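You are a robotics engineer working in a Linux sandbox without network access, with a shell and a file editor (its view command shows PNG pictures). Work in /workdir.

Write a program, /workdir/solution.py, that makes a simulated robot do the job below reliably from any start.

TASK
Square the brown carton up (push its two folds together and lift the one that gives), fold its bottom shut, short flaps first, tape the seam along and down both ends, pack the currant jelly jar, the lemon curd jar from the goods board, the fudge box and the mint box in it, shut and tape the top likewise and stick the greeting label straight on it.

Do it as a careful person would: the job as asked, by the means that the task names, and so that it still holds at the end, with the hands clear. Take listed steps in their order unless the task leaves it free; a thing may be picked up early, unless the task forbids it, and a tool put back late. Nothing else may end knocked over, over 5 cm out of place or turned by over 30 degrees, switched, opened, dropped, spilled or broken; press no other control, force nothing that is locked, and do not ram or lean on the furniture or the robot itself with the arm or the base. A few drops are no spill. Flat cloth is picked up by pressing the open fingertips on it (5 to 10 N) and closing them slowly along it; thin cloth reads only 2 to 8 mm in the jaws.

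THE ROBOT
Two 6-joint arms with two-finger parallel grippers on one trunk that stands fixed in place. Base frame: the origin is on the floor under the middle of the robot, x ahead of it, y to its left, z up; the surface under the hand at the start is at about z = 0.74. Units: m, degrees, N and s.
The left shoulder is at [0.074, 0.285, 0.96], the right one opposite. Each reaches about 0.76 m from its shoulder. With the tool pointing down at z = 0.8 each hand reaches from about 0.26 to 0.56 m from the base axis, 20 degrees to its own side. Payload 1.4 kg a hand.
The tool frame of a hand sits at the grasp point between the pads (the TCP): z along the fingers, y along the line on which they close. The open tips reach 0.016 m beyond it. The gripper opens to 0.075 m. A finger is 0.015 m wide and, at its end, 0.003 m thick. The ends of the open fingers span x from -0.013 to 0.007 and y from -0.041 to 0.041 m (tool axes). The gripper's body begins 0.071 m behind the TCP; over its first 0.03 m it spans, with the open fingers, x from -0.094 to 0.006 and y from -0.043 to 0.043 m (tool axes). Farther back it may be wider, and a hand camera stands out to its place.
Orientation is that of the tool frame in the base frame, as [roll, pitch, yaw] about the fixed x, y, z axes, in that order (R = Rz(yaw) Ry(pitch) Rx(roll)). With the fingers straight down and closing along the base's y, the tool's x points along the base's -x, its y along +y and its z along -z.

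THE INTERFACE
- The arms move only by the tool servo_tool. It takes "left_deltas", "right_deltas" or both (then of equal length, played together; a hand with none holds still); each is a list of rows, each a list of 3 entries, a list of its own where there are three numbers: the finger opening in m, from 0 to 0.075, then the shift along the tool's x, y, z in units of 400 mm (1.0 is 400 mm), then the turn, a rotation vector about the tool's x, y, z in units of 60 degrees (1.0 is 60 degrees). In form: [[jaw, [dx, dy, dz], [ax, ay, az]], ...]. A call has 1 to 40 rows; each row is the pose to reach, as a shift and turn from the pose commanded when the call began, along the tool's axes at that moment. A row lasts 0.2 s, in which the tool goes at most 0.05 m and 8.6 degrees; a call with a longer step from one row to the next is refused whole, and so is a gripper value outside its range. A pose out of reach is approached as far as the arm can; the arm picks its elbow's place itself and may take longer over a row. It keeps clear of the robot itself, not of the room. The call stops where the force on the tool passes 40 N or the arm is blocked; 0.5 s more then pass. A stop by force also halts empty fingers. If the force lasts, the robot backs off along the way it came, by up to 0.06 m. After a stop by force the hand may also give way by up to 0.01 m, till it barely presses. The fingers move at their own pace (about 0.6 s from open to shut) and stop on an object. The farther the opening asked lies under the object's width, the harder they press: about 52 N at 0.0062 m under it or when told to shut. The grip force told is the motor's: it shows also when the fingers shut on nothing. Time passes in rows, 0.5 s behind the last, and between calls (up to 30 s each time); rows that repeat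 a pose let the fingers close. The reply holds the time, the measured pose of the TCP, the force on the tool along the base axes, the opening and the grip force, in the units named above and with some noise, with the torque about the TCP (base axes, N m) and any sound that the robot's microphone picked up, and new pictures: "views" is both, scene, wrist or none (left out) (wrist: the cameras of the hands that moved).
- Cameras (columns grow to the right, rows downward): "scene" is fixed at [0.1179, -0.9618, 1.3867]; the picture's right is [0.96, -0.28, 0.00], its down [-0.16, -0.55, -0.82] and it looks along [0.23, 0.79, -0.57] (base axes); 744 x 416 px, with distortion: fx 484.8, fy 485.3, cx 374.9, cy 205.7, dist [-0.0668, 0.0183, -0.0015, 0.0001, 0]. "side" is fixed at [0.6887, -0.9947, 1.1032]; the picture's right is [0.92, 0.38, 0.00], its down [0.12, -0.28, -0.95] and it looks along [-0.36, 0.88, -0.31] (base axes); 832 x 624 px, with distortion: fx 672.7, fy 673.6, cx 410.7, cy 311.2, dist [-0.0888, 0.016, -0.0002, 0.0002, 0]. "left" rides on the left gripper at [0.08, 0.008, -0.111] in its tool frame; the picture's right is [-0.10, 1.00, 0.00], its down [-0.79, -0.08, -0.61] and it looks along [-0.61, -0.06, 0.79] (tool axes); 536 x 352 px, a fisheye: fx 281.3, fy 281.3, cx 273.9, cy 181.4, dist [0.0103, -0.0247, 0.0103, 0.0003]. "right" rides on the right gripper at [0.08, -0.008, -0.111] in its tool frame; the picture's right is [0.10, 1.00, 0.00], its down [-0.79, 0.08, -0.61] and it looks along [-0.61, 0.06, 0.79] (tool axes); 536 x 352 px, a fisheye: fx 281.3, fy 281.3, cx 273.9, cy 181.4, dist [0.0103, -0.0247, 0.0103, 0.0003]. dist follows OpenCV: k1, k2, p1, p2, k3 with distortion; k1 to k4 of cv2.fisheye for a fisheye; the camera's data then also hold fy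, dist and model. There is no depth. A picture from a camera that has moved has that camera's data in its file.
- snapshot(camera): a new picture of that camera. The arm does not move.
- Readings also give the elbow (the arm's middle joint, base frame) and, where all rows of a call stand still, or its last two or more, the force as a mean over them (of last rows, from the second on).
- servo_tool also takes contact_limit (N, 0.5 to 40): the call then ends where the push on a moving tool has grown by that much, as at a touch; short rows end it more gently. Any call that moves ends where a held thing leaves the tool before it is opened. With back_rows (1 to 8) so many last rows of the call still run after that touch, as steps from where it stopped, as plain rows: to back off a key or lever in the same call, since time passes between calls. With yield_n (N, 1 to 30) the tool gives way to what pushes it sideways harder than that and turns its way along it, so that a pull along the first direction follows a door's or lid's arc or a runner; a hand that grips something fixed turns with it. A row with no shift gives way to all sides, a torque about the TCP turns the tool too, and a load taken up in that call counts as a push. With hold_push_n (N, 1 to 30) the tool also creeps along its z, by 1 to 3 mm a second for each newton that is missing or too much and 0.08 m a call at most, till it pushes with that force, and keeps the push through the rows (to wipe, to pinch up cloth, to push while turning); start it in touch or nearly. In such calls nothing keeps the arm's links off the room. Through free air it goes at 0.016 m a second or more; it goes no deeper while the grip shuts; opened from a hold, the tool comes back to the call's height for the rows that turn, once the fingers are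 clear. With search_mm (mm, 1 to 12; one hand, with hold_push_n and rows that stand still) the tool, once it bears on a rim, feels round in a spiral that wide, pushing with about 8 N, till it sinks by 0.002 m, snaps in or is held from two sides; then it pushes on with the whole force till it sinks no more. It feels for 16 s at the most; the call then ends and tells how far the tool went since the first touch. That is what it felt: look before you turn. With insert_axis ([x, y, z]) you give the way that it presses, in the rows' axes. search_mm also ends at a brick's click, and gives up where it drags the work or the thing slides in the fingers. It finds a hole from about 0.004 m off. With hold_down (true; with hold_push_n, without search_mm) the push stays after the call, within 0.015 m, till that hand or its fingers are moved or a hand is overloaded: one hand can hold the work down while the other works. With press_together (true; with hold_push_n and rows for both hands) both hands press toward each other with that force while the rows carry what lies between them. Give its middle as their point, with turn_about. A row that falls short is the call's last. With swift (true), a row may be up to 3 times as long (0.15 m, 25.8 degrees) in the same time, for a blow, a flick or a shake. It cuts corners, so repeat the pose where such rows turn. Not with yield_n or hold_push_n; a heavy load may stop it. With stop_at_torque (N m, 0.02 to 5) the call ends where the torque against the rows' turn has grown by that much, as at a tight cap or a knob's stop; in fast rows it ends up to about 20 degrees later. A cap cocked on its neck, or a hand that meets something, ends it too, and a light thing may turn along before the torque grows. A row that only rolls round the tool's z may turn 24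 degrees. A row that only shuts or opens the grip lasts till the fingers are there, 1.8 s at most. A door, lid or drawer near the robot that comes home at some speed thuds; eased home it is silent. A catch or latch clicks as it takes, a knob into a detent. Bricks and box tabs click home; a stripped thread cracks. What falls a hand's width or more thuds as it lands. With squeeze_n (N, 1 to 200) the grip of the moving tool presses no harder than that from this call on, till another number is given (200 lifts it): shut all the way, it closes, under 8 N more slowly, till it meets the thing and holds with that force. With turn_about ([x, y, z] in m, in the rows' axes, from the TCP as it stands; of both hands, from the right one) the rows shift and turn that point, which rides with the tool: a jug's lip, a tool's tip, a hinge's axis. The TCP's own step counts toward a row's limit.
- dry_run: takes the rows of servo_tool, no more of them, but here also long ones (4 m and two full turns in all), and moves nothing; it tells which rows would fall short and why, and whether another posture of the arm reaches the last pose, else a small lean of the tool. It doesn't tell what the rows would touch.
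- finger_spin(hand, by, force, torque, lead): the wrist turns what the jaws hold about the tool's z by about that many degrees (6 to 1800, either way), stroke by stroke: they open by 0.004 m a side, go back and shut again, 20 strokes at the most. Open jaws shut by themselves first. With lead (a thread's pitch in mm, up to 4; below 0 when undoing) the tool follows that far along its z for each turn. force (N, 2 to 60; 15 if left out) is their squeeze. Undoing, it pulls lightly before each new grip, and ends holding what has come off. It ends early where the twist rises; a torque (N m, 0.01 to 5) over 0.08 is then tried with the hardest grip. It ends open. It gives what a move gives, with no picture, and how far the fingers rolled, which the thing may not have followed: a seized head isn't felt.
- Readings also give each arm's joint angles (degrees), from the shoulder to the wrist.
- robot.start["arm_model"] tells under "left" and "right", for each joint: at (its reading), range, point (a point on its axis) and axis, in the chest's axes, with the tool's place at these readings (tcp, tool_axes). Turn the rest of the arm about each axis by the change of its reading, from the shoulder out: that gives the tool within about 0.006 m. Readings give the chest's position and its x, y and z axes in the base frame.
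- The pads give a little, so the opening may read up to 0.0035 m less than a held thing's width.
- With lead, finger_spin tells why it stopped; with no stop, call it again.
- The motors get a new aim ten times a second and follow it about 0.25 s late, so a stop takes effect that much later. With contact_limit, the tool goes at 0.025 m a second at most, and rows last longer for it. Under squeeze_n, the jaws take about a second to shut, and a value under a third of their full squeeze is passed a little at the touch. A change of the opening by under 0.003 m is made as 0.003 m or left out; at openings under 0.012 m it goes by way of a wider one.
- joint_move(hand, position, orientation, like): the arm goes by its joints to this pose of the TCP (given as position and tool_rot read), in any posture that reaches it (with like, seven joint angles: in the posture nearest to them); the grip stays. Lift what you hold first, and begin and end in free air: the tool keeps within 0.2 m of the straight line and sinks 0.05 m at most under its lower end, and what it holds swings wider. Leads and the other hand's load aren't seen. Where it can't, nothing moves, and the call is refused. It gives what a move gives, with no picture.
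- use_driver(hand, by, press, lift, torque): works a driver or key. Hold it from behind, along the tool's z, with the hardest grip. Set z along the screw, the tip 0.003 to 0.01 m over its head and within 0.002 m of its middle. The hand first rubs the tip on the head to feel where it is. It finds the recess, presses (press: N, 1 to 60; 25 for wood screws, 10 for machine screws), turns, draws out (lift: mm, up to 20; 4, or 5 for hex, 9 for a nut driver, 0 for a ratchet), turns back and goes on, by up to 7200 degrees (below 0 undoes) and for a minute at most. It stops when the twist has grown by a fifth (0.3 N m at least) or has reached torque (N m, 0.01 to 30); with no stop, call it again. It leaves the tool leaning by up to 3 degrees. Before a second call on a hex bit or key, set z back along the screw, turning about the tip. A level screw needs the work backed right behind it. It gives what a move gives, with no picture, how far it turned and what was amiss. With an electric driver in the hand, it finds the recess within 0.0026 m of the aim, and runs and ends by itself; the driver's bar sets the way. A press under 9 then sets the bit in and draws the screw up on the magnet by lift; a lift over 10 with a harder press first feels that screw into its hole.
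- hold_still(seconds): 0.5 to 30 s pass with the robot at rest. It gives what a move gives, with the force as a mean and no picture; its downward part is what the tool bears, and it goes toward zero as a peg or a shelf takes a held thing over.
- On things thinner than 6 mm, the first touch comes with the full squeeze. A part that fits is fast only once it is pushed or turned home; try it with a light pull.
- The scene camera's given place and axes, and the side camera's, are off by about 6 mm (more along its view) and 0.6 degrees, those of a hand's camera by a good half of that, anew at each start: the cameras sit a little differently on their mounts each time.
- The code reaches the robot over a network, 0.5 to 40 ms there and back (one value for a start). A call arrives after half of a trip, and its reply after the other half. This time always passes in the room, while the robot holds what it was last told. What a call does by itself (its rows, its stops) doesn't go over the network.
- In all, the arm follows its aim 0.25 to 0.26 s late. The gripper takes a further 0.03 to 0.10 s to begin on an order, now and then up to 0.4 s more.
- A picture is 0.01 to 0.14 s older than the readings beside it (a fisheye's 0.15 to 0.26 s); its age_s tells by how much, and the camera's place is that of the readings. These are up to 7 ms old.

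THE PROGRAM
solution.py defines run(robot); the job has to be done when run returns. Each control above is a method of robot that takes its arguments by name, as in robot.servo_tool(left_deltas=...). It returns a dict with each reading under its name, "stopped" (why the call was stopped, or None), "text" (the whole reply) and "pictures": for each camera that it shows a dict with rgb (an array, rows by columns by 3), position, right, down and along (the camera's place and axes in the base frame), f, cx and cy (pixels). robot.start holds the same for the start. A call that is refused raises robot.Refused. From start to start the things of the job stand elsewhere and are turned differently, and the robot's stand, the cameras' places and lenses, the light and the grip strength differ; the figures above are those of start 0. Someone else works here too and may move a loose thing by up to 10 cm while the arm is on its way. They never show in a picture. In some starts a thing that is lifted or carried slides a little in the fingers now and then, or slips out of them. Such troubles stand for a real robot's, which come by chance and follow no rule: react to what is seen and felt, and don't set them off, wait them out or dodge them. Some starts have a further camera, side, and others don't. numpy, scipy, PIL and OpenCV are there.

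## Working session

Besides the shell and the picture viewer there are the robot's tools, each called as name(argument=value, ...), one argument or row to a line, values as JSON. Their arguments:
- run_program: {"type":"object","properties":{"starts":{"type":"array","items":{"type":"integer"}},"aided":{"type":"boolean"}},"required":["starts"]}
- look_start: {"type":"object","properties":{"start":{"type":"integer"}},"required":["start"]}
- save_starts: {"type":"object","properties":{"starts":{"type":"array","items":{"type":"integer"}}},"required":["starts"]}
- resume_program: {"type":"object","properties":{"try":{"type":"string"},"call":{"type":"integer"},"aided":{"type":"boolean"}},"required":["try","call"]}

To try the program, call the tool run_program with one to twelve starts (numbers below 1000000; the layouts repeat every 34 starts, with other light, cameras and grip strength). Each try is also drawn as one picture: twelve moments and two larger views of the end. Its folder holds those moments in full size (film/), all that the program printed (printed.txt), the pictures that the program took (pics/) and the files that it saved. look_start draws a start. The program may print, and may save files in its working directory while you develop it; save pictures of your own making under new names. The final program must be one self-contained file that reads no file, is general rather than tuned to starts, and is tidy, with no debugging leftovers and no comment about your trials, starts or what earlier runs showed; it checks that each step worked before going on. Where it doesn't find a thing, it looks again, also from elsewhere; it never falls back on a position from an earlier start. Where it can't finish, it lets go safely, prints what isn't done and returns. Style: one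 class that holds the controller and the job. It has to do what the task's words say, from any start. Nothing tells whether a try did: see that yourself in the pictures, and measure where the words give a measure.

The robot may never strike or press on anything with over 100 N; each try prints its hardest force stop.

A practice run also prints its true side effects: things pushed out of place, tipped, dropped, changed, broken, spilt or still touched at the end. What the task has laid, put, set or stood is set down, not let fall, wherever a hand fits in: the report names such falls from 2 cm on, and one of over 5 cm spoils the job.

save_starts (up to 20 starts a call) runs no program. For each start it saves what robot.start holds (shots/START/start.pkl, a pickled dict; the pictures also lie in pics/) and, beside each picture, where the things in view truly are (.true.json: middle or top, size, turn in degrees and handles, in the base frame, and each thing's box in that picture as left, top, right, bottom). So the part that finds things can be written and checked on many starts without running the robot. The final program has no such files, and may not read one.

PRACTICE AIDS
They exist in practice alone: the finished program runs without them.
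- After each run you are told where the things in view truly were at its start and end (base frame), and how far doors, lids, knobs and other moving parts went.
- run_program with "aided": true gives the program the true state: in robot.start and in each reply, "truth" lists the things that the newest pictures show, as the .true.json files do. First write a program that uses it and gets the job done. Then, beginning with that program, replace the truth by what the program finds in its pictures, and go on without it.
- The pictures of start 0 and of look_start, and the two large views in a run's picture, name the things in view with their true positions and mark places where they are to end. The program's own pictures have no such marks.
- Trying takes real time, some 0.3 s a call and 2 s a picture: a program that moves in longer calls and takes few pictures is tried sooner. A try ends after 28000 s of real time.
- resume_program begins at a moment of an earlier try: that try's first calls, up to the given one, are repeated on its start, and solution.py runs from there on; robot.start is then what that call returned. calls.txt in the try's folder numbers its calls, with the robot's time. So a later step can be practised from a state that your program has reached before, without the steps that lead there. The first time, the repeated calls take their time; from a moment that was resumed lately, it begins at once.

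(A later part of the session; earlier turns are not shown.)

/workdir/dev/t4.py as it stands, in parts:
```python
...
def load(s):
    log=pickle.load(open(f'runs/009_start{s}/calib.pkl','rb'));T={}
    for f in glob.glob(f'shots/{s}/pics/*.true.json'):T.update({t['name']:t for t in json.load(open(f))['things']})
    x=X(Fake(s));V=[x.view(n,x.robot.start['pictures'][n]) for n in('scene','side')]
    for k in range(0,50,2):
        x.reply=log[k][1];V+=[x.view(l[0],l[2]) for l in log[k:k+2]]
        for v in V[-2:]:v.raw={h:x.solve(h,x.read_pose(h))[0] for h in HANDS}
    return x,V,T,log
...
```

View /workdir/tmp/m1.png

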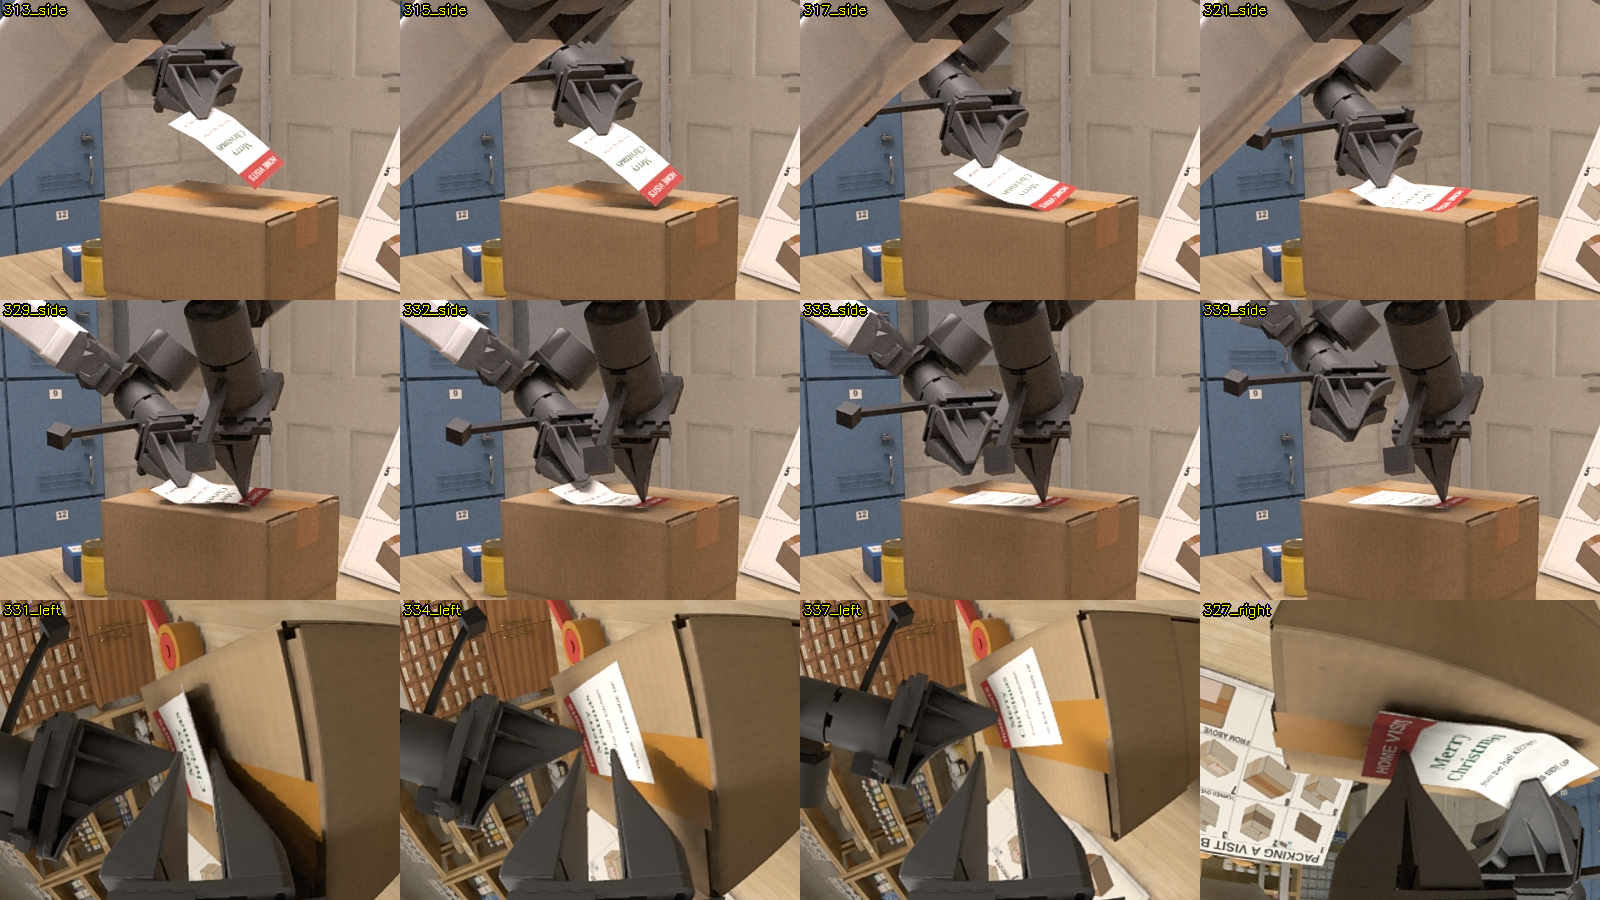

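```bash
cd /workdir
for r in 049 050 051 052 053; do echo "#### $r"; cat runs/${r}_start3/solution.py; done; cat runs/052_start3/printed.txt | cut -c1-170 | tail -50; cat dev/t16.py
```

```text
#### 049
import sys;sys.path.insert(0,'/workdir/dev')
from exp import *
def run(robot):
    b=X(robot,'048_start3/back');B=b.B;m=B[:3,0];c=place(B,[0,0,-.0528])
    G=pose([.582,-.517,.769],spin(2,-5))
    b.pickgun(G,pose([-.085,-.02,0],attitude(0,35)));G=pose([.45,-.48,.769],spin(2,55));b.putgun(G);b.state('side')
    if 'red tape gun' in b.robot.truth and abs(b.robot.truth['red tape gun']['yaw']-55)<15:G=b.gunframe();G[2,3]=.769
    b.pickgun(G,pose([-.088,-.023,0],attitude(0,12,180)));b.state('side');b.ck('gun')
    R=attitude(heading(-m),45);H=tip_at(c+.04*m,R);print(b.solve('left',H)[1])
    b.go('left',shifted(H,.08*UP),OPEN);b.settle('left');b.line(left=shifted(H,.012*UP),speed=.04,push={'left':-9*UP});b.state('side')
    b.jaw['left']=.04;b.line(left=shifted(H,.002*UP),speed=.02,hold=3,push={'left':-14*UP});b.rep('held',['left']);b.state('side');b.box();b.ck('held')
#### 050
import sys;sys.path.insert(0,'/workdir/dev')
from exp import *
def run(robot):
    b=X(robot,'049_start3/gun');B=b.B;m=B[:3,0];c=place(B,[0,0,-.0528]);r=.013
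    R=attitude(heading(-m),40);H=tip_at(c+.05*m,R);print(b.solve('left',H)[1])
    b.go('left',shifted(H,.08*UP),OPEN);b.settle('left');b.line(left=shifted(H,.02*UP),speed=.04,push={'left':-5*UP})
    b.jaw['left']=.026;b.line(left=shifted(H,.002*UP),speed=.02,hold=3,push={'left':-9*UP});b.rep('held',['left']);b.state('side');b.box()
    B=b.B;m=B[:3,0];c=place(B,[0,0,-.0528]);e=c-.108*m
    P=lambda p,phi=-15:b.roller(p,-UP,m,phi);b.bearing['right']=place(b.inhand,[.11,-.059,0])
    b.go('right',P(e-(r+.02)*m-.04*UP));b.settle('right');b.rr('near');b.state('side');b.ck('near')
    b.line(right=P(e-r*m-.04*UP),speed=.02,hold=2,push={'right':[0*m,4*m]});b.rr('wall');b.state('side')
    b.line(right=P(e-r*m),speed=.02,push={'right':4*m+UP});b.rr('up');b.state('side')
    b.line(right=[P(e+r*(-np.cos(a)*m+np.sin(a)*UP)) for a in np.radians([30,60,90])],speed=.02,push={'right':[3*m-3*UP,2*m-5*UP]});b.rr('corner');b.state('side')
    b.line(right=P(e+r*UP+.07*m),speed=.03,push={'right':2*m-6*UP});b.rr('top');b.state('side');b.snap('right');b.snap('scene');b.ck('top')
#### 051
import sys;sys.path.insert(0,'/workdir/dev')
from exp import *
def run(robot):
    b=X(robot,'050_start3/near');B=b.B;m=B[:3,0];c=place(B,[0,0,-.0528]);r=.013;e=c-.108*m
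    P=lambda p,phi=-15:b.roller(p,-UP,m,phi)
    b.line(right=P(e-(r+.015)*m-.058*UP),speed=.03)
    for F in(0,1,2,3,4):b.line(right=P(e-r*m-.058*UP),speed=.02,hold=2,push={'right':F*m});b.rl(F)
    b.state('side')
    for d in(50,42,34,26,18,10,4):b.line(right=P(e-r*m-d*.001*UP),speed=.02,hold=1,push={'right':4*m+UP});b.rl(d)
    b.state('side');b.ck('edge')
    b.line(right=P(e-r*m),speed=.02,hold=2,push={'right':0*m});b.rl('relax')
    b.line(right=[P(e+r*(-np.cos(a)*m+np.sin(a)*UP)) for a in np.radians([30,60,90])],speed=.02,hold=1);b.rl('corner')
    for F in(1,2,3,4):b.line(right=P(e+r*UP+.005*m),speed=.02,hold=2,push={'right':-F*UP});b.rl(F)
    for d in range(12,75,8):b.line(right=P(e+r*UP+d*.001*m),speed=.02,hold=1,push={'right':1.2*m-4*UP});b.rl(d)
    b.state('side');b.ck('top')
#### 052
import sys;sys.path.insert(0,'/workdir/dev')
from exp import *
def run(robot):
    b=X(robot,'051_start3/top');B=b.B;m=B[:3,0];c=place(B,[0,0,-.0528]);r=.013
    P=lambda x,h=0,phi=-15:b.roller(c+x*m+(r+h)*UP,-UP,m,phi)
    H=b.aimed('left');b.line(left=shifted(H,.01*UP),speed=.02,push={'left':0*UP});b.line(left=shifted(H,.05*UP+.06*m));b.state('side')
    b.line(left=pose([.33,.36,.95],attitude(10,20)),speed=.2)
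    b.line(right=P(-.035,.012),speed=.02,push={'right':0*UP});b.state('side');b.ck('free')
    for x,dwell in((-.013,3),(.013,0)):
        b.line(right=P(x,.008),speed=.03,push={'right':0*UP});b.settle('right',within=0);b.rl('over')
        for F in(0,1,2,3,4,5,6,7):
            b.line(right=P(x),speed=.01,hold=1+5*dwell,push={'right':-F*UP});b.rl(F)
            if 'rip' in b.reply['text'].replace('grip',''):break
    for x in np.arange(.018,.1,.005):b.line(right=P(x,0,-15-35*x/.1),speed=.02,push={'right':1.5*m-7*UP});b.rl(round(x*1e3))
    b.state('side');b.ck('end')
#### 053
import sys;sys.path.insert(0,'/workdir/dev')
from exp import *
def run(robot):
    b=X(robot,'052_start3/end');B=b.B;m=B[:3,0];c=place(B,[0,0,-.0528]);r=.013
    P=lambda x,h=0,phi=-50:b.roller(c+x*m+(r+h)*UP,-UP,m,phi)
    b.line(right=P(.115,.01),speed=.02,push={'right':0*UP});b.rl()
    for k in range(1,7):b.line(right=P(.115,.01+.012*k),speed=.03);b.rl()
    b.state('side');b.bearing['right']=TIP*UP
    b.putgun(pose([.42,-.55,.769],spin(2,45)));b.state('side');b.box();b.ck('taped')
   [181] None ['heard: rip']
      C[0.512, -0.15, 0.866] yaw111.0 tilt90  Kbf=90 Ktf=0 Kw=91 fbf=90 lbf=90 rbf=90 rtf=-0 rw=89 gun[0.456, -0.219, 1.08] -69.0 90
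      C[0.512, -0.15, 0.866] yaw111.0 tilt90  Kbf=90 Kw=91 fbf=90 lbf=90 lw=89 rbf=90 rw=89 gun[0.458, -0.219, 1.101] -63.0 92
CK free call 186 t 338.2
[189] over [-13.  -0.  22.] F [ 1.  2. -7.]
[190] 0 [-13.  -1.  14.] F [-1. -2. -2.]
[191] 1 [-13.   3.   9.] F [ 0. -1. -3.]
[192] 2 [-12.   5.   8.] F [-1. -1. -1.]
[193] 3 [-13.   4.   8.] F [ 0. -1. -1.]
   [194] None ['heard: rip']
[194] 4 [-13.   4.   9.] F [ 0. -1.  0.]
[197] over [13. -1. 21.] F [-1. -0. -6.]
[198] 0 [13.  1. 14.] F [ 0. -2. -2.]
[199] 1 [13.  5.  8.] F [ 0. -2. -2.]
[200] 2 [14.  3.  9.] F [-0. -3.  1.]
[201] 3 [13.  2.  9.] F [-0. -1. -2.]
[202] 4 [13.  2.  9.] F [-1.  0. -1.]
   [203] None ['heard: rip']
[203] 5 [13.  2.  9.] F [ 0. -1. -0.]
   [204] None ['heard: rip']
[204] 18 [29.  0. 10.] F [-2.  1.  3.]
[205] 23 [34.  1.  9.] F [-2.  1.  4.]
   [206] None ['heard: rip']
[206] 28 [37.  1.  9.] F [-2.  1.  1.]
[207] 33 [43.  0.  9.] F [-3.  2.  1.]
[208] 38 [49. -0.  9.] F [-3.  2.  1.]
   [209] None ['heard: rip']
[209] 43 [55. -0.  9.] F [-2. -0.  3.]
[210] 48 [61. -1.  9.] F [-2.  2.  0.]
[211] 53 [66. -1.  9.] F [-3.  2.  0.]
   [212] None ['heard: rip']
[212] 58 [70. -1.  9.] F [-4.  2. -0.]
[213] 63 [76. -1.  9.] F [-3.  2.  0.]
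[214] 68 [79. -2.  9.] F [-3.  3. -1.]
[215] 73 [84. -2.  9.] F [-3.  3.  1.]
   [216] None ['heard: rip']
[216] 78 [91. -2.  9.] F [-3.  2.  2.]
[217] 83 [94. -3.  8.] F [-3.  4.  1.]
[218] 88 [101.  -3.   8.] F [-3.  2.  0.]
[219] 93 [107.  -3.   8.] F [-2.  1.  3.]
[220] 98 [124.  -6.   0.] F [-0. -0. -1.]
      C[0.512, -0.15, 0.866] yaw111.0 tilt90  Kbf=90 Kw=91 fbf=90 lbf=90 rbf=90 rtf=-0 rw=89 gun[0.375, 0.003, 1.055] -66.0 91
CK end call 221 t 396.2
from exp import *
b=X(Fake(3));r=.013
g=np.array(np.meshgrid(np.arange(-180,30,15),np.arange(15,70,10),np.arange(-180,180,30),indexing='ij')).reshape(3,-1);RL=attitude(*g)
for gx,pitch in((-.088,15),(-.12,30)):
  b.takegun(b.tool('right')@inverse(pose([gx,-.023,0],attitude(0,pitch,180))))
  print(gx,pitch)
  for zt in(.919,.846):
    for cx,cy in((.42,-.25),(.5,-.25),(.42,-.15),(.5,-.15),(.42,-.05),(.5,-.05)):
      o=f'{zt} {cx} {cy}:'
      for psi in range(90,181,15):
        m=spin(2,psi)[:,0];c=np.array([cx,cy,zt]);far=np.cross(m,UP);b.obstacles['carton']=block(pose(c-.1*UP,spin(2,psi)),[.216,.157,.2])
        T=[b.roller(c-(.108+r)*m-.04*UP,-UP,m,-15),b.roller(c-(.108+r)*m+.01*UP,-UP,m,-15),b.roller(c+r*UP,-UP,m,-30),b.roller(c+(.108+r)*m+.01*UP,-UP,m,-48),b.roller(c+(.108+r)*m-.04*UP,-UP,m,-48)]
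        q,mg=b.solve('right',np.array(T));v=min(mg.min(),b.clearance('right',q,other=False,ignore=['carton']).min()*1e3)
        if v<0:continue
        TL=np.concatenate([tip_at(c+x*m+y*far+.003*UP,RL) for x in(-.04,0,.04) for y in(0,.03)]);ql,ml=b.solve('left',TL);k=np.flatnonzero(ml>4)
        if not len(k):continue
        own=b.clearance('left',ql[k],jaw=0,skip=14,other=False)*1e3;k=k[own>6]
        cl=np.min([b.clearance('left',ql[k],jaw=0,skip=14,other=q[j],ignore=['carton']) for j in(3,4)],0)*1e3
        o+=f' {psi}:{v:.0f}/{cl.max():.0f}'
      print(o)
```

```bash
cd /workdir
cat dev/t7.py dev/t8.py; cat dev/e_square.py; cat runs/009_start3/solution.py
```

```text
import sys;sys.path.insert(0,'/workdir/dev')
from t4 import *
from scipy.sparse.csgraph import connected_components
def tracks(F,i,j,ra,rb,tol=.004):
    k,z,P=res(F[i],F[j],ra,rb);ok=(abs(k)<tol)&(P[:,2]>.72)&(P[:,2]<1.05)&(abs(P[:,:2]-[.5,-.1]).max(1)<.8)
    key=np.r_[np.c_[i,ra][ok],np.c_[j,rb][ok]];u,inv=np.unique(key.round(9),axis=0,return_inverse=True);n=ok.sum()
    m,lab=connected_components(sp.coo_matrix((np.ones(n),(inv[:n],inv[n:])),shape=(len(u),)*2),directed=False)
    return u[:,0].astype(int),u[:,1:],lab
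def triang(F,v,r,lab,w):
    d=np.einsum('nij,nj->ni',F[v,:3,:3],r);M=(np.eye(3)-d[:,:,None]*d[:,None])*w[:,None,None];m=lab.max()+1
    A=np.zeros((m,3,3));b=np.zeros((m,3));np.add.at(A,lab,M);np.add.at(b,lab,np.einsum('nij,nj->ni',M,F[v,:3,3]))
    return np.linalg.solve(A+1e-9*np.eye(3),b[...,None])[...,0]
def skewm(v):
    S=np.zeros(v.shape+(3,));S[:,0,1],S[:,0,2],S[:,1,2]=-v[:,2],v[:,1],-v[:,0];return S-S.transpose(0,2,1)
def reduced(F,v,r,lab,P,sc,plane=None):
    "normal equations in the cameras (shift, world turn), points eliminated"
    d=np.einsum('nij,nj->ni',F[v,:3,:3],r);to=P[lab]-F[v,:3,3];L=np.linalg.norm(to,axis=1);u=to/L[:,None];e=u-d
    err=np.linalg.norm(e,axis=1);w=1/(1+(err/sc)**2)**2/.001**2
    M=(np.eye(3)-u[:,:,None]*u[:,None]);Jp=M/L[:,None,None];Jc=np.concatenate([-Jp,skewm(d)],2)
    m=len(P);n=len(F);A=np.zeros((m,3,3));g=np.zeros((m,3));np.add.at(A,lab,w[:,None,None]*Jp.transpose(0,2,1)@Jp);np.add.at(g,lab,w[:,None]*np.einsum('nij,ni->nj',Jp,e))
    A+=np.eye(3)*100
    if plane is not None:A[:,2,2]+=plane;g[:,2]+=plane*(P[:,2]-TABLE)
    Ai=np.linalg.inv(A);Lc=np.linalg.cholesky(Ai)
    W=w[:,None,None]*Jc.transpose(0,2,1)@Jp@Lc[lab]
    rows=(6*v[:,None,None]+np.arange(6)[:,None]+0*np.arange(3)).ravel();cols=(3*lab[:,None,None]+np.arange(3)+0*np.arange(6)[:,None]).ravel()
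    W=sp.csr_matrix((W.ravel(),(rows,cols)),shape=(6*n,3*m));gl=np.einsum('nij,ni->nj',Lc,g).ravel()
    U=np.zeros((n,6,6));b=np.zeros((n,6));np.add.at(U,v,w[:,None,None]*Jc.transpose(0,2,1)@Jc);np.add.at(b,v,w[:,None]*np.einsum('nij,ni->nj',Jc,e))
    from scipy.linalg import block_diag
    H=block_diag(*U)-(W@W.T).toarray();b=b.ravel()-W@gl
    back=lambda dx:-np.einsum('nij,nj->ni',Lc,(gl+W.T@dx).reshape(-1,3))
    return H,b,back,err,Ai
def upd(F,dx):
    F=F.copy();dx=dx.reshape(-1,6);F[:,:3,3]+=dx[:,:3];F[:,:3,:3]=Rotation.from_rotvec(dx[:,3:]).as_matrix()@F[:,:3,:3];return F
if __name__=='__main__':
  for s in(3,12):
    x,V,T,log=load(s);F,_=pickle.load(open(f'tmp/free{s}.pkl','rb'));M=pickle.load(open(f'tmp/match{s}_50.pkl','rb'))
    v,r,lab=tracks(F,*M);print(len(v),lab.max(),np.bincount(np.bincount(lab))[:15])
    P=triang(F,v,r,lab,np.ones(len(v)))
    for it,sc in enumerate((.03,.03,.02,.02,.01,.01,.007,.005,.005,.004,.003,.003,.003,.003,.003,.003)):
        H,b,back,err,Ai=reduced(F,v,r,lab,P,sc);dx=-np.linalg.solve(H+np.eye(len(b))*300,b);F=upd(F,dx);P=P+back(dx)
        print(sc,np.median(err).round(5),(err<.003).sum(),abs(dx).max().round(4))
    good=(np.sqrt(Ai[:,2,2])<.0015)&(np.bincount(lab,err<.002)>=3)
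    Q=P[good];best=0
    rng=np.random.default_rng(0);low=Q[Q[:,2]<.775]
    for _ in range(3000):
        t=low[rng.choice(len(low),3,False)];c=np.linalg.solve(np.c_[t[:,:2],np.ones(3)],t[:,2]);n=abs(np.c_[low[:,:2],np.ones(len(low))]@c-low[:,2])<.001
        if n.sum()>best:best=n.sum();I=n
    c=np.linalg.lstsq(np.c_[low[I,:2],np.ones(best)],low[I,2],rcond=None)[0];print('plane',c,best,len(low))
    R=rotation([-c[1],c[0],0]);G=pose([.5,-.1,TABLE])@pose(matrix=R)@pose([-.5,.1,-c@[.5,-.1,1]]);F=G@F;P=place(G,P)
    print(np.histogram(P[good,2],np.arange(.7305,.83,.001))[0])
    cnt=np.bincount(v[err<.002]);pickle.dump((F,cnt),open(f'tmp/freeb{s}.pkl','wb'));pickle.dump((v,r,lab,P,err),open(f'tmp/tracks{s}.pkl','wb'))
import sys;sys.path.insert(0,'/workdir/dev')
from t7 import *
def gravity(x,h,q):
    T,pl,tu=x.chain(h,q);c=[(pl[1]+pl[2])/2,(pl[2]+pl[3])/2,pl[4],place(T,[-.03,0,-.1])];m=[1.2,1.,.6,.8];first=[1,2,3,5]
    return np.array([sum(mm*np.cross(cc-pl[j],[0,0,-9.81])@tu[j] for cc,mm,f in zip(c,m,first) if f>=j) for j in range(6)])
def run(s,terms,show=False):
    x,V,T,log=DATA[s];F,cnt=pickle.load(open(f'tmp/freeb{s}.pkl','rb'));v,r,lab,P,err=pickle.load(open(f'tmp/tracks{s}.pkl','rb'))
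    H=reduced(F,v,r,lab,P,.003)[0]
    Q={h:np.array([w.raw[h] for w in V if w.name==h]) for h in HANDS};I={h:[k for k,w in enumerate(V) if w.name==h] for h in HANDS}
    TQ={h:np.array([gravity(x,h,q) for q in Q[h]]) for h in HANDS}
    DIR={h:np.sign(np.diff(np.vstack([x.solve(h,X(Fake(s)).read_pose(h))[0],Q[h]]),axis=0)) for h in HANDS}
    sig={'off':np.radians([3,3,3,5,5,7]),'mount':np.r_[[.004]*3,[.005]*3],'sag':np.radians([1e-3,.5,.5,2,2,2]),'back':np.radians([1e-3,.5,.5,.5,.5,.5]),'dir':np.radians([.5]*6),'gain':np.ones(6)*.03,'base':np.r_[[.01]*3,[.02]*3],'tcp':np.r_[[1e-6]*3,[.07]*3],'quad':np.ones(6)*.03,'rot':np.radians([3,3,3,5,5,7]),'soff':np.radians([.5]*6),'shift':np.r_[[.01]*3,[1e-6]*3]}
    sp_=np.r_[[.03]*3,[.05]*3,.05,np.tile(np.concatenate([sig[t] for t in terms]),2)]
    def model(z):
        p=z*sp_;G=F.copy();R=rotation(p[3:6]);c=np.array([.5,-.1,.74]);G[:,:3,:3]=R@F[:,:3,:3];G[:,:3,3]=c+p[:3]+(1+p[6])*(F[:,:3,3]-c)@R.T
        M=G.copy();ps=p[7:].reshape(2,-1,6);o={}
        for h,pp in zip(HANDS,ps):
            d=dict(zip(terms,pp));z6=np.zeros(6);g=lambda k:d.get(k,z6);qc=Q[h]-np.radians([0,0,100,50,90,0])
            q=Q[h]+(0 if 'sag' in terms else JOINT_FLEX*TQ[h]-JOINT_PLAY*DIR[h])+g('soff')+g('off')+g('sag')*TQ[h]+g('back')*np.tanh(TQ[h]/.05)+g('dir')*DIR[h]+g('gain')*qc+g('quad')*qc**2
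            B=pose(x.base[h]+[0,0,.9]);M[I[h]]=B@small(g('base'))@inverse(B)@pose(x.forward(h,q)[:,:3,3]+g('shift')[:3],x.forward(h,q+g('rot'))[:,:3,:3])@small(g('tcp'))@x.mount[h]@small(g('mount'));o[h]=d
        e=np.c_[M[:,:3,3]-G[:,:3,3],rotvec(M[:,:3,:3]@G[:,:3,:3].transpose(0,2,1))]
        return e,G,o,p
    n=len(F);S=np.linalg.inv(H+np.eye(6*n)*3000)+np.diag(np.r_[[1]*12,np.tile([.0005**2]*3+[.0015**2]*3,n-2)]);Wt=np.linalg.cholesky(np.linalg.inv(S)).T
    c=T['brown carton'];Fr=pose(np.r_[c['centre'][:2],.750],spin(2,c['yaw']));g=np.array(T['goods board']['centre'][:2])
    lm={3:((191,165),(1137,322),(1163,177),0),12:((164,144.5),(1110,716),(1207,605),434)}[s]
    A=np.array([place(Fr,[lm[0][0]*.001-.14,lm[0][1]*.001-.16,0])]+[np.r_[g+[(r-lm[3])*.0006-.13,(q-868)*.0006-.13],.79] for q,r in lm[1:3]])
    B=np.array([np.r_[T['brown carton left wall']['pivot'][:2],.75]]+[np.r_[T[k]['centre'][:2],.79] for k in('fudge box','mint box')])
    def anchor(p):
        c=np.array([.5,-.1,.74]);return np.r_[((c+p[:3]+(1+p[6])*(A-c)@rotation(p[3:6]).T-B)[:,:2]/.001).ravel(),p[2]/.0007,p[3:5]/.004]
    f=lambda z:np.r_[Wt@model(z)[0].ravel(),z,anchor(z*sp_)]
    z=least_squares(f,np.zeros(len(sp_))).x;e,G,o,p=model(z)
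    print(s,terms,'chi2 %.0f'%(f(z)**2).sum(),'rms mm',(e[2:,:3].std(0)*1000).round(1),'deg',np.degrees(e[2:,3:].std(0)).round(2),'gauge',(p[:3]*1000).round(1),np.degrees(p[3:6]).round(2),p[6].round(4))
    if show:
        for h in HANDS:
            for t in terms:print('    ',h,t,np.r_[o[h][t][:3]*1000,np.degrees(o[h][t][3:])].round(2) if t in('mount','base','tcp','shift') else np.degrees(o[h][t]).round(2))
        for h in HANDS:
            y=X(Fake(s));q0=y.joints(h);print('     start disp by offsets',h,((y.forward(h,q0+o[h]['off'])-y.forward(h,q0))[:3,3]*1000).round(1))
        for k in(0,1):E=inverse(V[k].frame)@G[k];print('    ',V[k].name,(E[:3,3]*1000).round(1),np.degrees(rotvec(E[:3,:3])).round(2))
    return o,G
DATA={s:load(s) for s in(3,12)}
if __name__=='__main__':
  C={}
  for s in(3,12):
    o,G=run(s,['base','off','mount'],1);x=DATA[s][0]
    C[s]={h:(o[h]['off'],pose(x.base[h]+[0,0,.9])@small(o[h]['base'])@pose(-x.base[h]-[0,0,.9]),x.mount[h]@small(o[h]['mount'])) for h in HANDS};C[s]['scene'],C[s]['side']=G[:2]
  pickle.dump(C,open('tmp/cheat.pkl','wb'))
import sys;sys.path.insert(0,'/workdir/dev')
from exp import *
def run(robot):
    b=X(robot);b.cheat(3)
    u,w,C=b.frame();M=np.array([u,w,UP]);W=lambda *p:C+np.array(p)@M
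    b.obstacles['c']=block(pose(W(-.02,.005,.08),M.T),[.25,.25,.15])
    up=-.01
    RL=b.best('left',[W(up,-.128,.008)],lambda R:(R[:,:,2]@w>.5)&(abs(R[:,:,0]@w)<.1)&(R[:,2,2]<-.6),skip=14,enough=.012,other=False)
    del b.obstacles['c']
    sy=np.sign(RL[:,1]@w);pt=np.array([.006 if RL[2,0]<0 else -.005,sy*.003,TIP]);b.bearing['left']=pt
    L=lambda d,z:b.at(W(up,d,z),RL,pt);tip=lambda:((place(b.tool('left'),pt)-C)@M.T*1e3).round(1)
    b.go('right',tip_at(W(.27,-.11,.1),DOWN),0);b.go('left',L(-.145,.025),0);b.line(L(-.14,.009),speed=.03);b.settle('left',within=0,tries=1);print(tip())
    arc=lambda a:W(.105+.15*np.cos(np.radians(a)),-.11,.0015+.15*np.sin(np.radians(a)))
    RR=b.best('right',[arc(a) for a in(2,45,90,115)],lambda R:(R[:,:,2]@u<-.1)&(R[:,:,2]@u>-.45)&(abs(R[:,:,0]@u)<.1),skip=14,enough=.02)
    b.line(L(-.119,.009),speed=.02,hold=1);print(tip());b.state('left')
    b.line(L(-.119,.005),speed=.02,push={'left':-3*UP});b.lean(left=-12*UP);print(tip());b.state('left')
    u,w,C=b.frame();M=np.array([u,w,UP])
    b.go('right',tip_at(arc(2)+.015*u+.02*UP,RR),0);b.line(right=tip_at(arc(2)+.012*u,RR),speed=.04);b.settle('right');b.rep()
    b.line(right=tip_at(arc(2),RR),speed=.02);b.lean(left=-12*UP+7*u,right=-7*u);b.rep();b.ck('touch')
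    for a in(10,20,35,55,75,90):
        c,s=np.cos(np.radians(a)),np.sin(np.radians(a));f=-(7-4*a/90)*(c*u+s*UP)+(min(a/20,1)*3+c)*(c*UP-s*u)
        b.line([b.aimed('left')],[tip_at(arc(a),RR)],speed=.05,push={'right':f,'left':-12*UP-(f@u)*u},hold=1);b.rep(a);b.state('side');b.ck(f'a{a}')
import sys;sys.path.insert(0,'/workdir/dev')
from lib import *
def run(robot):
    b=Bot(robot);rng=np.random.default_rng(1);log=[]
    for h in b.arm: log.append((h,robot.start,robot.start['pictures'][h]))
    seq={}
    for h,sg in(('left',1),('right',-1)):
        a=b.arm[h];q=b.q(h);seq[h]=[]
        while len(seq[h])<24:
            p=[rng.uniform(.25,.55),sg*rng.uniform(.1,.4),rng.uniform(.87,1.05)]
            az=np.degrees(np.arctan2(p[1]-sg*.3,p[0]-.06))
            T=pose(p,tool(az+rng.uniform(-30,30),rng.uniform(-5,75),rng.uniform(-100,100),rng.uniform(-30,30)))
            q1,e=a.ik(T,q)
            if e>1e-3 or a.margin(q1).min()<8 or np.degrees(np.abs(q1-q)).max()>100:continue
            cam=T@b.X[h]
            if cam[2,2]>-.45 or cam[0,2]<-.15:continue
            Q=jpath(a,q,q1);ok=True
            for k in Q:
                B=balls(a,k,0)
                ok&=(B[:,2]-B[:,3]).min()>.85 and (B[:,0]+B[:,3]).max()<.65 and ((B[:,1]*sg-B[:,3]).min()>.02 or not seq[h]) and ((B[:-5,0]-B[:-5,3])[B[:-5,2]<1.0]>.15).all()
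            if not ok:continue
            seq[h].append((q,q1));q=q1
    for (l0,l1),(r0,r1) in zip(seq['left'],seq['right']):
        n=max(len(jpath(None,l0,l1)),len(jpath(None,r0,r1)))
        ok=b.move([b.arm['left'].fk(l0+(l1-l0)*(i+1)/n) for i in range(n)],[b.arm['right'].fk(r0+(r1-r0)*(i+1)/n) for i in range(n)],v=.24,w=42,jl=.075,jr=.075,hold=3,views='wrist')
        for h in b.arm:log.append((h,{k:v for k,v in b.r.items() if k!='pictures'}|{'cmd':b.cmd[h]},b.r['pictures'][h]))
    pickle.dump(log,open('calib.pkl','wb'))
```

```bash
cd /workdir; cat dev/mont.py; python3 dev/mont.py tmp/m1.png 4 0.62 $(for s in 0 1 2 4 5 7 8 9 10 11 13 16 18 20 22 26 30 31 32 34; do echo shots/$s/pics/000_scene.png; done)
```

```text
import sys,cv2,numpy as np
def mont(files,cols,out,scale=1.0,labels=None):
    ims=[cv2.imread(f) if isinstance(f,str) else f for f in files]
    ims=[cv2.resize(i,None,fx=scale,fy=scale,interpolation=cv2.INTER_AREA if scale<1 else cv2.INTER_CUBIC) for i in ims]
    h=max(i.shape[0] for i in ims);w=max(i.shape[1] for i in ims)
    rows=(len(ims)+cols-1)//cols
    M=np.zeros((rows*h,cols*w,3),np.uint8)
    for k,i in enumerate(ims):
        r,c=divmod(k,cols); M[r*h:r*h+i.shape[0],c*w:c*w+i.shape[1]]=i
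        t=labels[k] if labels else (files[k].replace('/pics','').split('/')[-2][-8:]+'/'+files[k].split('/')[-1][:-4] if isinstance(files[k],str) else str(k))
        cv2.putText(M,t,(c*w+3,r*h+14),0,0.45,(0,0,0),3);cv2.putText(M,t,(c*w+3,r*h+14),0,0.45,(0,255,255),1)
    cv2.imwrite(out,M)
if __name__=='__main__':
    mont(sys.argv[4:],int(sys.argv[2]),sys.argv[1],float(sys.argv[3]))
```

View /workdir/tmp/m1.png

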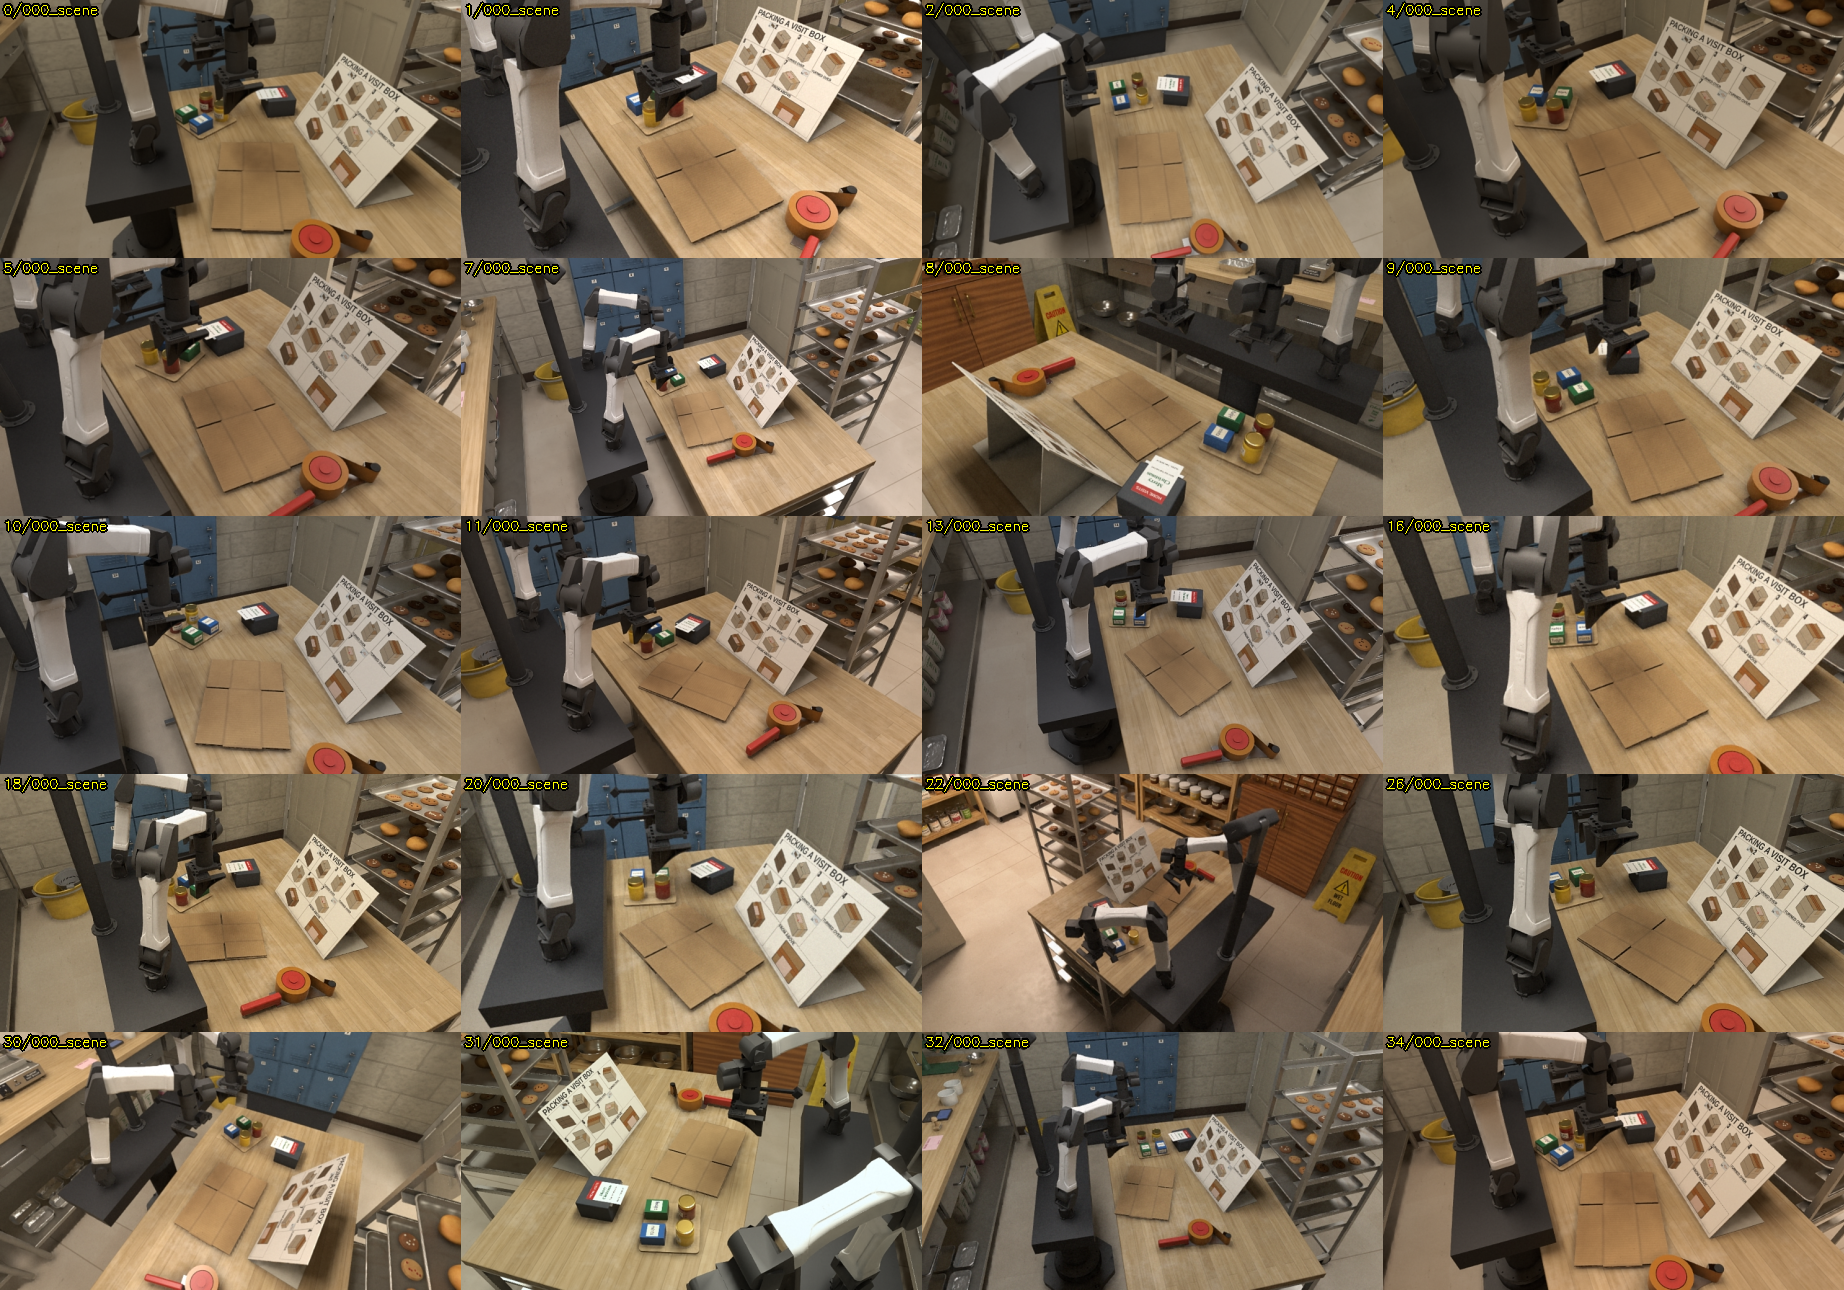

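```bash
cd /workdir; sed -n 1,25p dev/t4.py; python3 - <<'E'
import pickle,numpy as np
for s in range(0,34,2):
    d=pickle.load(open(f'shots/{s}/start.pkl','rb'));print(s,np.round(d['left_position'],2),np.round(d['right_position'],2),np.round(d['left_tool_rot']),np.round(d['right_tool_rot']),list(d['pictures']),d['pictures']['left']['rgb'].shape,round(d['pictures']['left']['f']),d['pictures']['scene']['rgb'].shape)
E
```

```text
import sys;sys.path.insert(0,'/workdir/dev')
from exp import *
from mont import mont
import time,json,glob,os
import scipy.sparse as sp
def small(p): return pose(p[...,:3],Rotation.from_rotvec(p[...,3:]).as_matrix())
def res(A,B,ra,rb):
    a=np.einsum('nij,nj->ni',A[:,:3,:3],ra);b=np.einsum('nij,nj->ni',B[:,:3,:3],rb);pa,pb=A[:,:3,3],B[:,:3,3]
    na,nb=np.cross(pb-pa,a),np.cross(pb-pa,b);skew=(na*b).sum(1)/np.sqrt((na*na).sum(1)+(nb*nb).sum(1))
    fa,fb=((TABLE-p[:,2])/np.minimum(r[:,2],-.05) for p,r in((pa,a),(pb,b)))
    Pa,Pb=pa+a*fa[:,None],pb+b*fb[:,None]
    # height of the crossing above the table, and its sensitivity
    c=(a*b).sum(1);d=pb-pa;ta=((d*a).sum(1)-c*(d*b).sum(1))/(1-c*c+1e-9);tb=(c*(d*a).sum(1)-(d*b).sum(1))/(1-c*c+1e-9)
    P=(pa+a*ta[:,None]+pb+b*tb[:,None])/2
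    ea=unit(b-a*c[:,None]);eb=unit(a-b*c[:,None]);s=np.sqrt(1-c*c+1e-9)
    sens=np.hypot(fa*b[:,2],fb*a[:,2])/s
    return skew,(P[:,2]-TABLE)/sens,P
def load(s):
    log=pickle.load(open(f'runs/009_start{s}/calib.pkl','rb'));T={}
    for f in glob.glob(f'shots/{s}/pics/*.true.json'):T.update({t['name']:t for t in json.load(open(f))['things']})
    x=X(Fake(s));V=[x.view(n,x.robot.start['pictures'][n]) for n in('scene','side')]
    for k in range(0,50,2):
        x.reply=log[k][1];V+=[x.view(l[0],l[2]) for l in log[k:k+2]]
        for v in V[-2:]:v.raw={h:x.solve(h,x.read_pose(h))[0] for h in HANDS}
    return x,V,T,log
0 [0.27 0.02 0.98] [ 0.28 -0.27  0.98] [-180.    0.  180.] [ 180.    0. -180.] ['scene', 'right', 'left', 'side'] (352, 536, 3) 281 (416, 744, 3)
2 [0.28 0.44 0.97] [ 0.25 -0.12  1.03] [ 179.   -0. -180.] [ 180.   -0. -180.] ['scene', 'right', 'left', 'side'] (352, 536, 3) 281 (416, 744, 3)
4 [0.3  0.13 1.01] [ 0.25 -0.11  1.03] [-180.   -0.  180.] [ 180.    0. -180.] ['scene', 'right', 'left', 'side'] (352, 536, 3) 281 (416, 744, 3)
6 [0.27 0.46 0.98] [ 0.3  -0.15  0.98] [ 180.   -0. -180.] [180.   0. 180.] ['scene', 'right', 'left', 'side'] (352, 536, 3) 281 (416, 744, 3)
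8 [0.29 0.15 0.99] [ 0.32 -0.11  0.99] [-180.    0.  180.] [ 179.    0. -180.] ['scene', 'right', 'left', 'side'] (352, 536, 3) 281 (416, 744, 3)
10 [0.27 0.45 1.02] [ 0.29 -0.16  0.98] [ 179.    0. -180.] [179.   0. 180.] ['scene', 'right', 'left', 'side'] (352, 536, 3) 281 (416, 744, 3)
12 [0.32 0.1  0.98] [ 0.28 -0.18  1.  ] [-179.    0.  180.] [180.   0. 180.] ['scene', 'right', 'left', 'side'] (352, 536, 3) 281 (416, 744, 3)
14 [0.28 0.44 1.01] [ 0.33 -0.22  0.98] [ 179.   -0. -180.] [ 180.   -0. -180.] ['scene', 'right', 'left', 'side'] (352, 536, 3) 281 (416, 744, 3)
16 [0.29 0.27 0.98] [ 0.27 -0.03  0.98] [-180.    0.  180.] [ 180.    0. -180.] ['scene', 'right', 'left', 'side'] (352, 536, 3) 281 (416, 744, 3)
18 [0.34 0.21 0.98] [ 0.27 -0.07  0.98] [-180.    0. -180.] [-180.    0. -180.] ['scene', 'right', 'left', 'side'] (352, 536, 3) 281 (416, 744, 3)
20 [0.32 0.1  0.98] [ 0.31 -0.13  0.98] [-180.    0.  180.] [180.   1. 180.] ['scene', 'right', 'left', 'side'] (352, 536, 3) 281 (416, 744, 3)
22 [0.24 0.48 1.02] [ 0.31 -0.12  0.98] [ 179.   -0. -180.] [ 180.    0. -180.] ['scene', 'right', 'left', 'side'] (352, 536, 3) 281 (416, 744, 3)
24 [0.3  0.15 0.98] [ 0.31 -0.11  0.98] [180.   0. 180.] [ 179.    0. -180.] ['scene', 'right', 'left', 'side'] (352, 536, 3) 281 (416, 744, 3)
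26 [0.29 0.16 0.98] [ 0.27 -0.08  1.02] [180.   0. 180.] [179.   1. 180.] ['scene', 'right', 'left', 'side'] (352, 536, 3) 281 (416, 744, 3)
28 [0.3  0.14 0.99] [ 0.29 -0.17  0.99] [-180.    0.  180.] [179.   0. 180.] ['scene', 'right', 'left', 'side'] (352, 536, 3) 281 (416, 744, 3)
30 [0.31 0.24 0.98] [ 0.27 -0.03  0.98] [ 180.   -0. -180.] [ 180.   -0. -180.] ['scene', 'right', 'left', 'side'] (352, 536, 3) 281 (416, 744, 3)
32 [0.35 0.27 0.98] [ 0.27 -0.05  0.98] [-179.   -0.  180.] [ 180.    0. -180.] ['scene', 'right', 'left', 'side'] (352, 536, 3) 281 (416, 744, 3)
```

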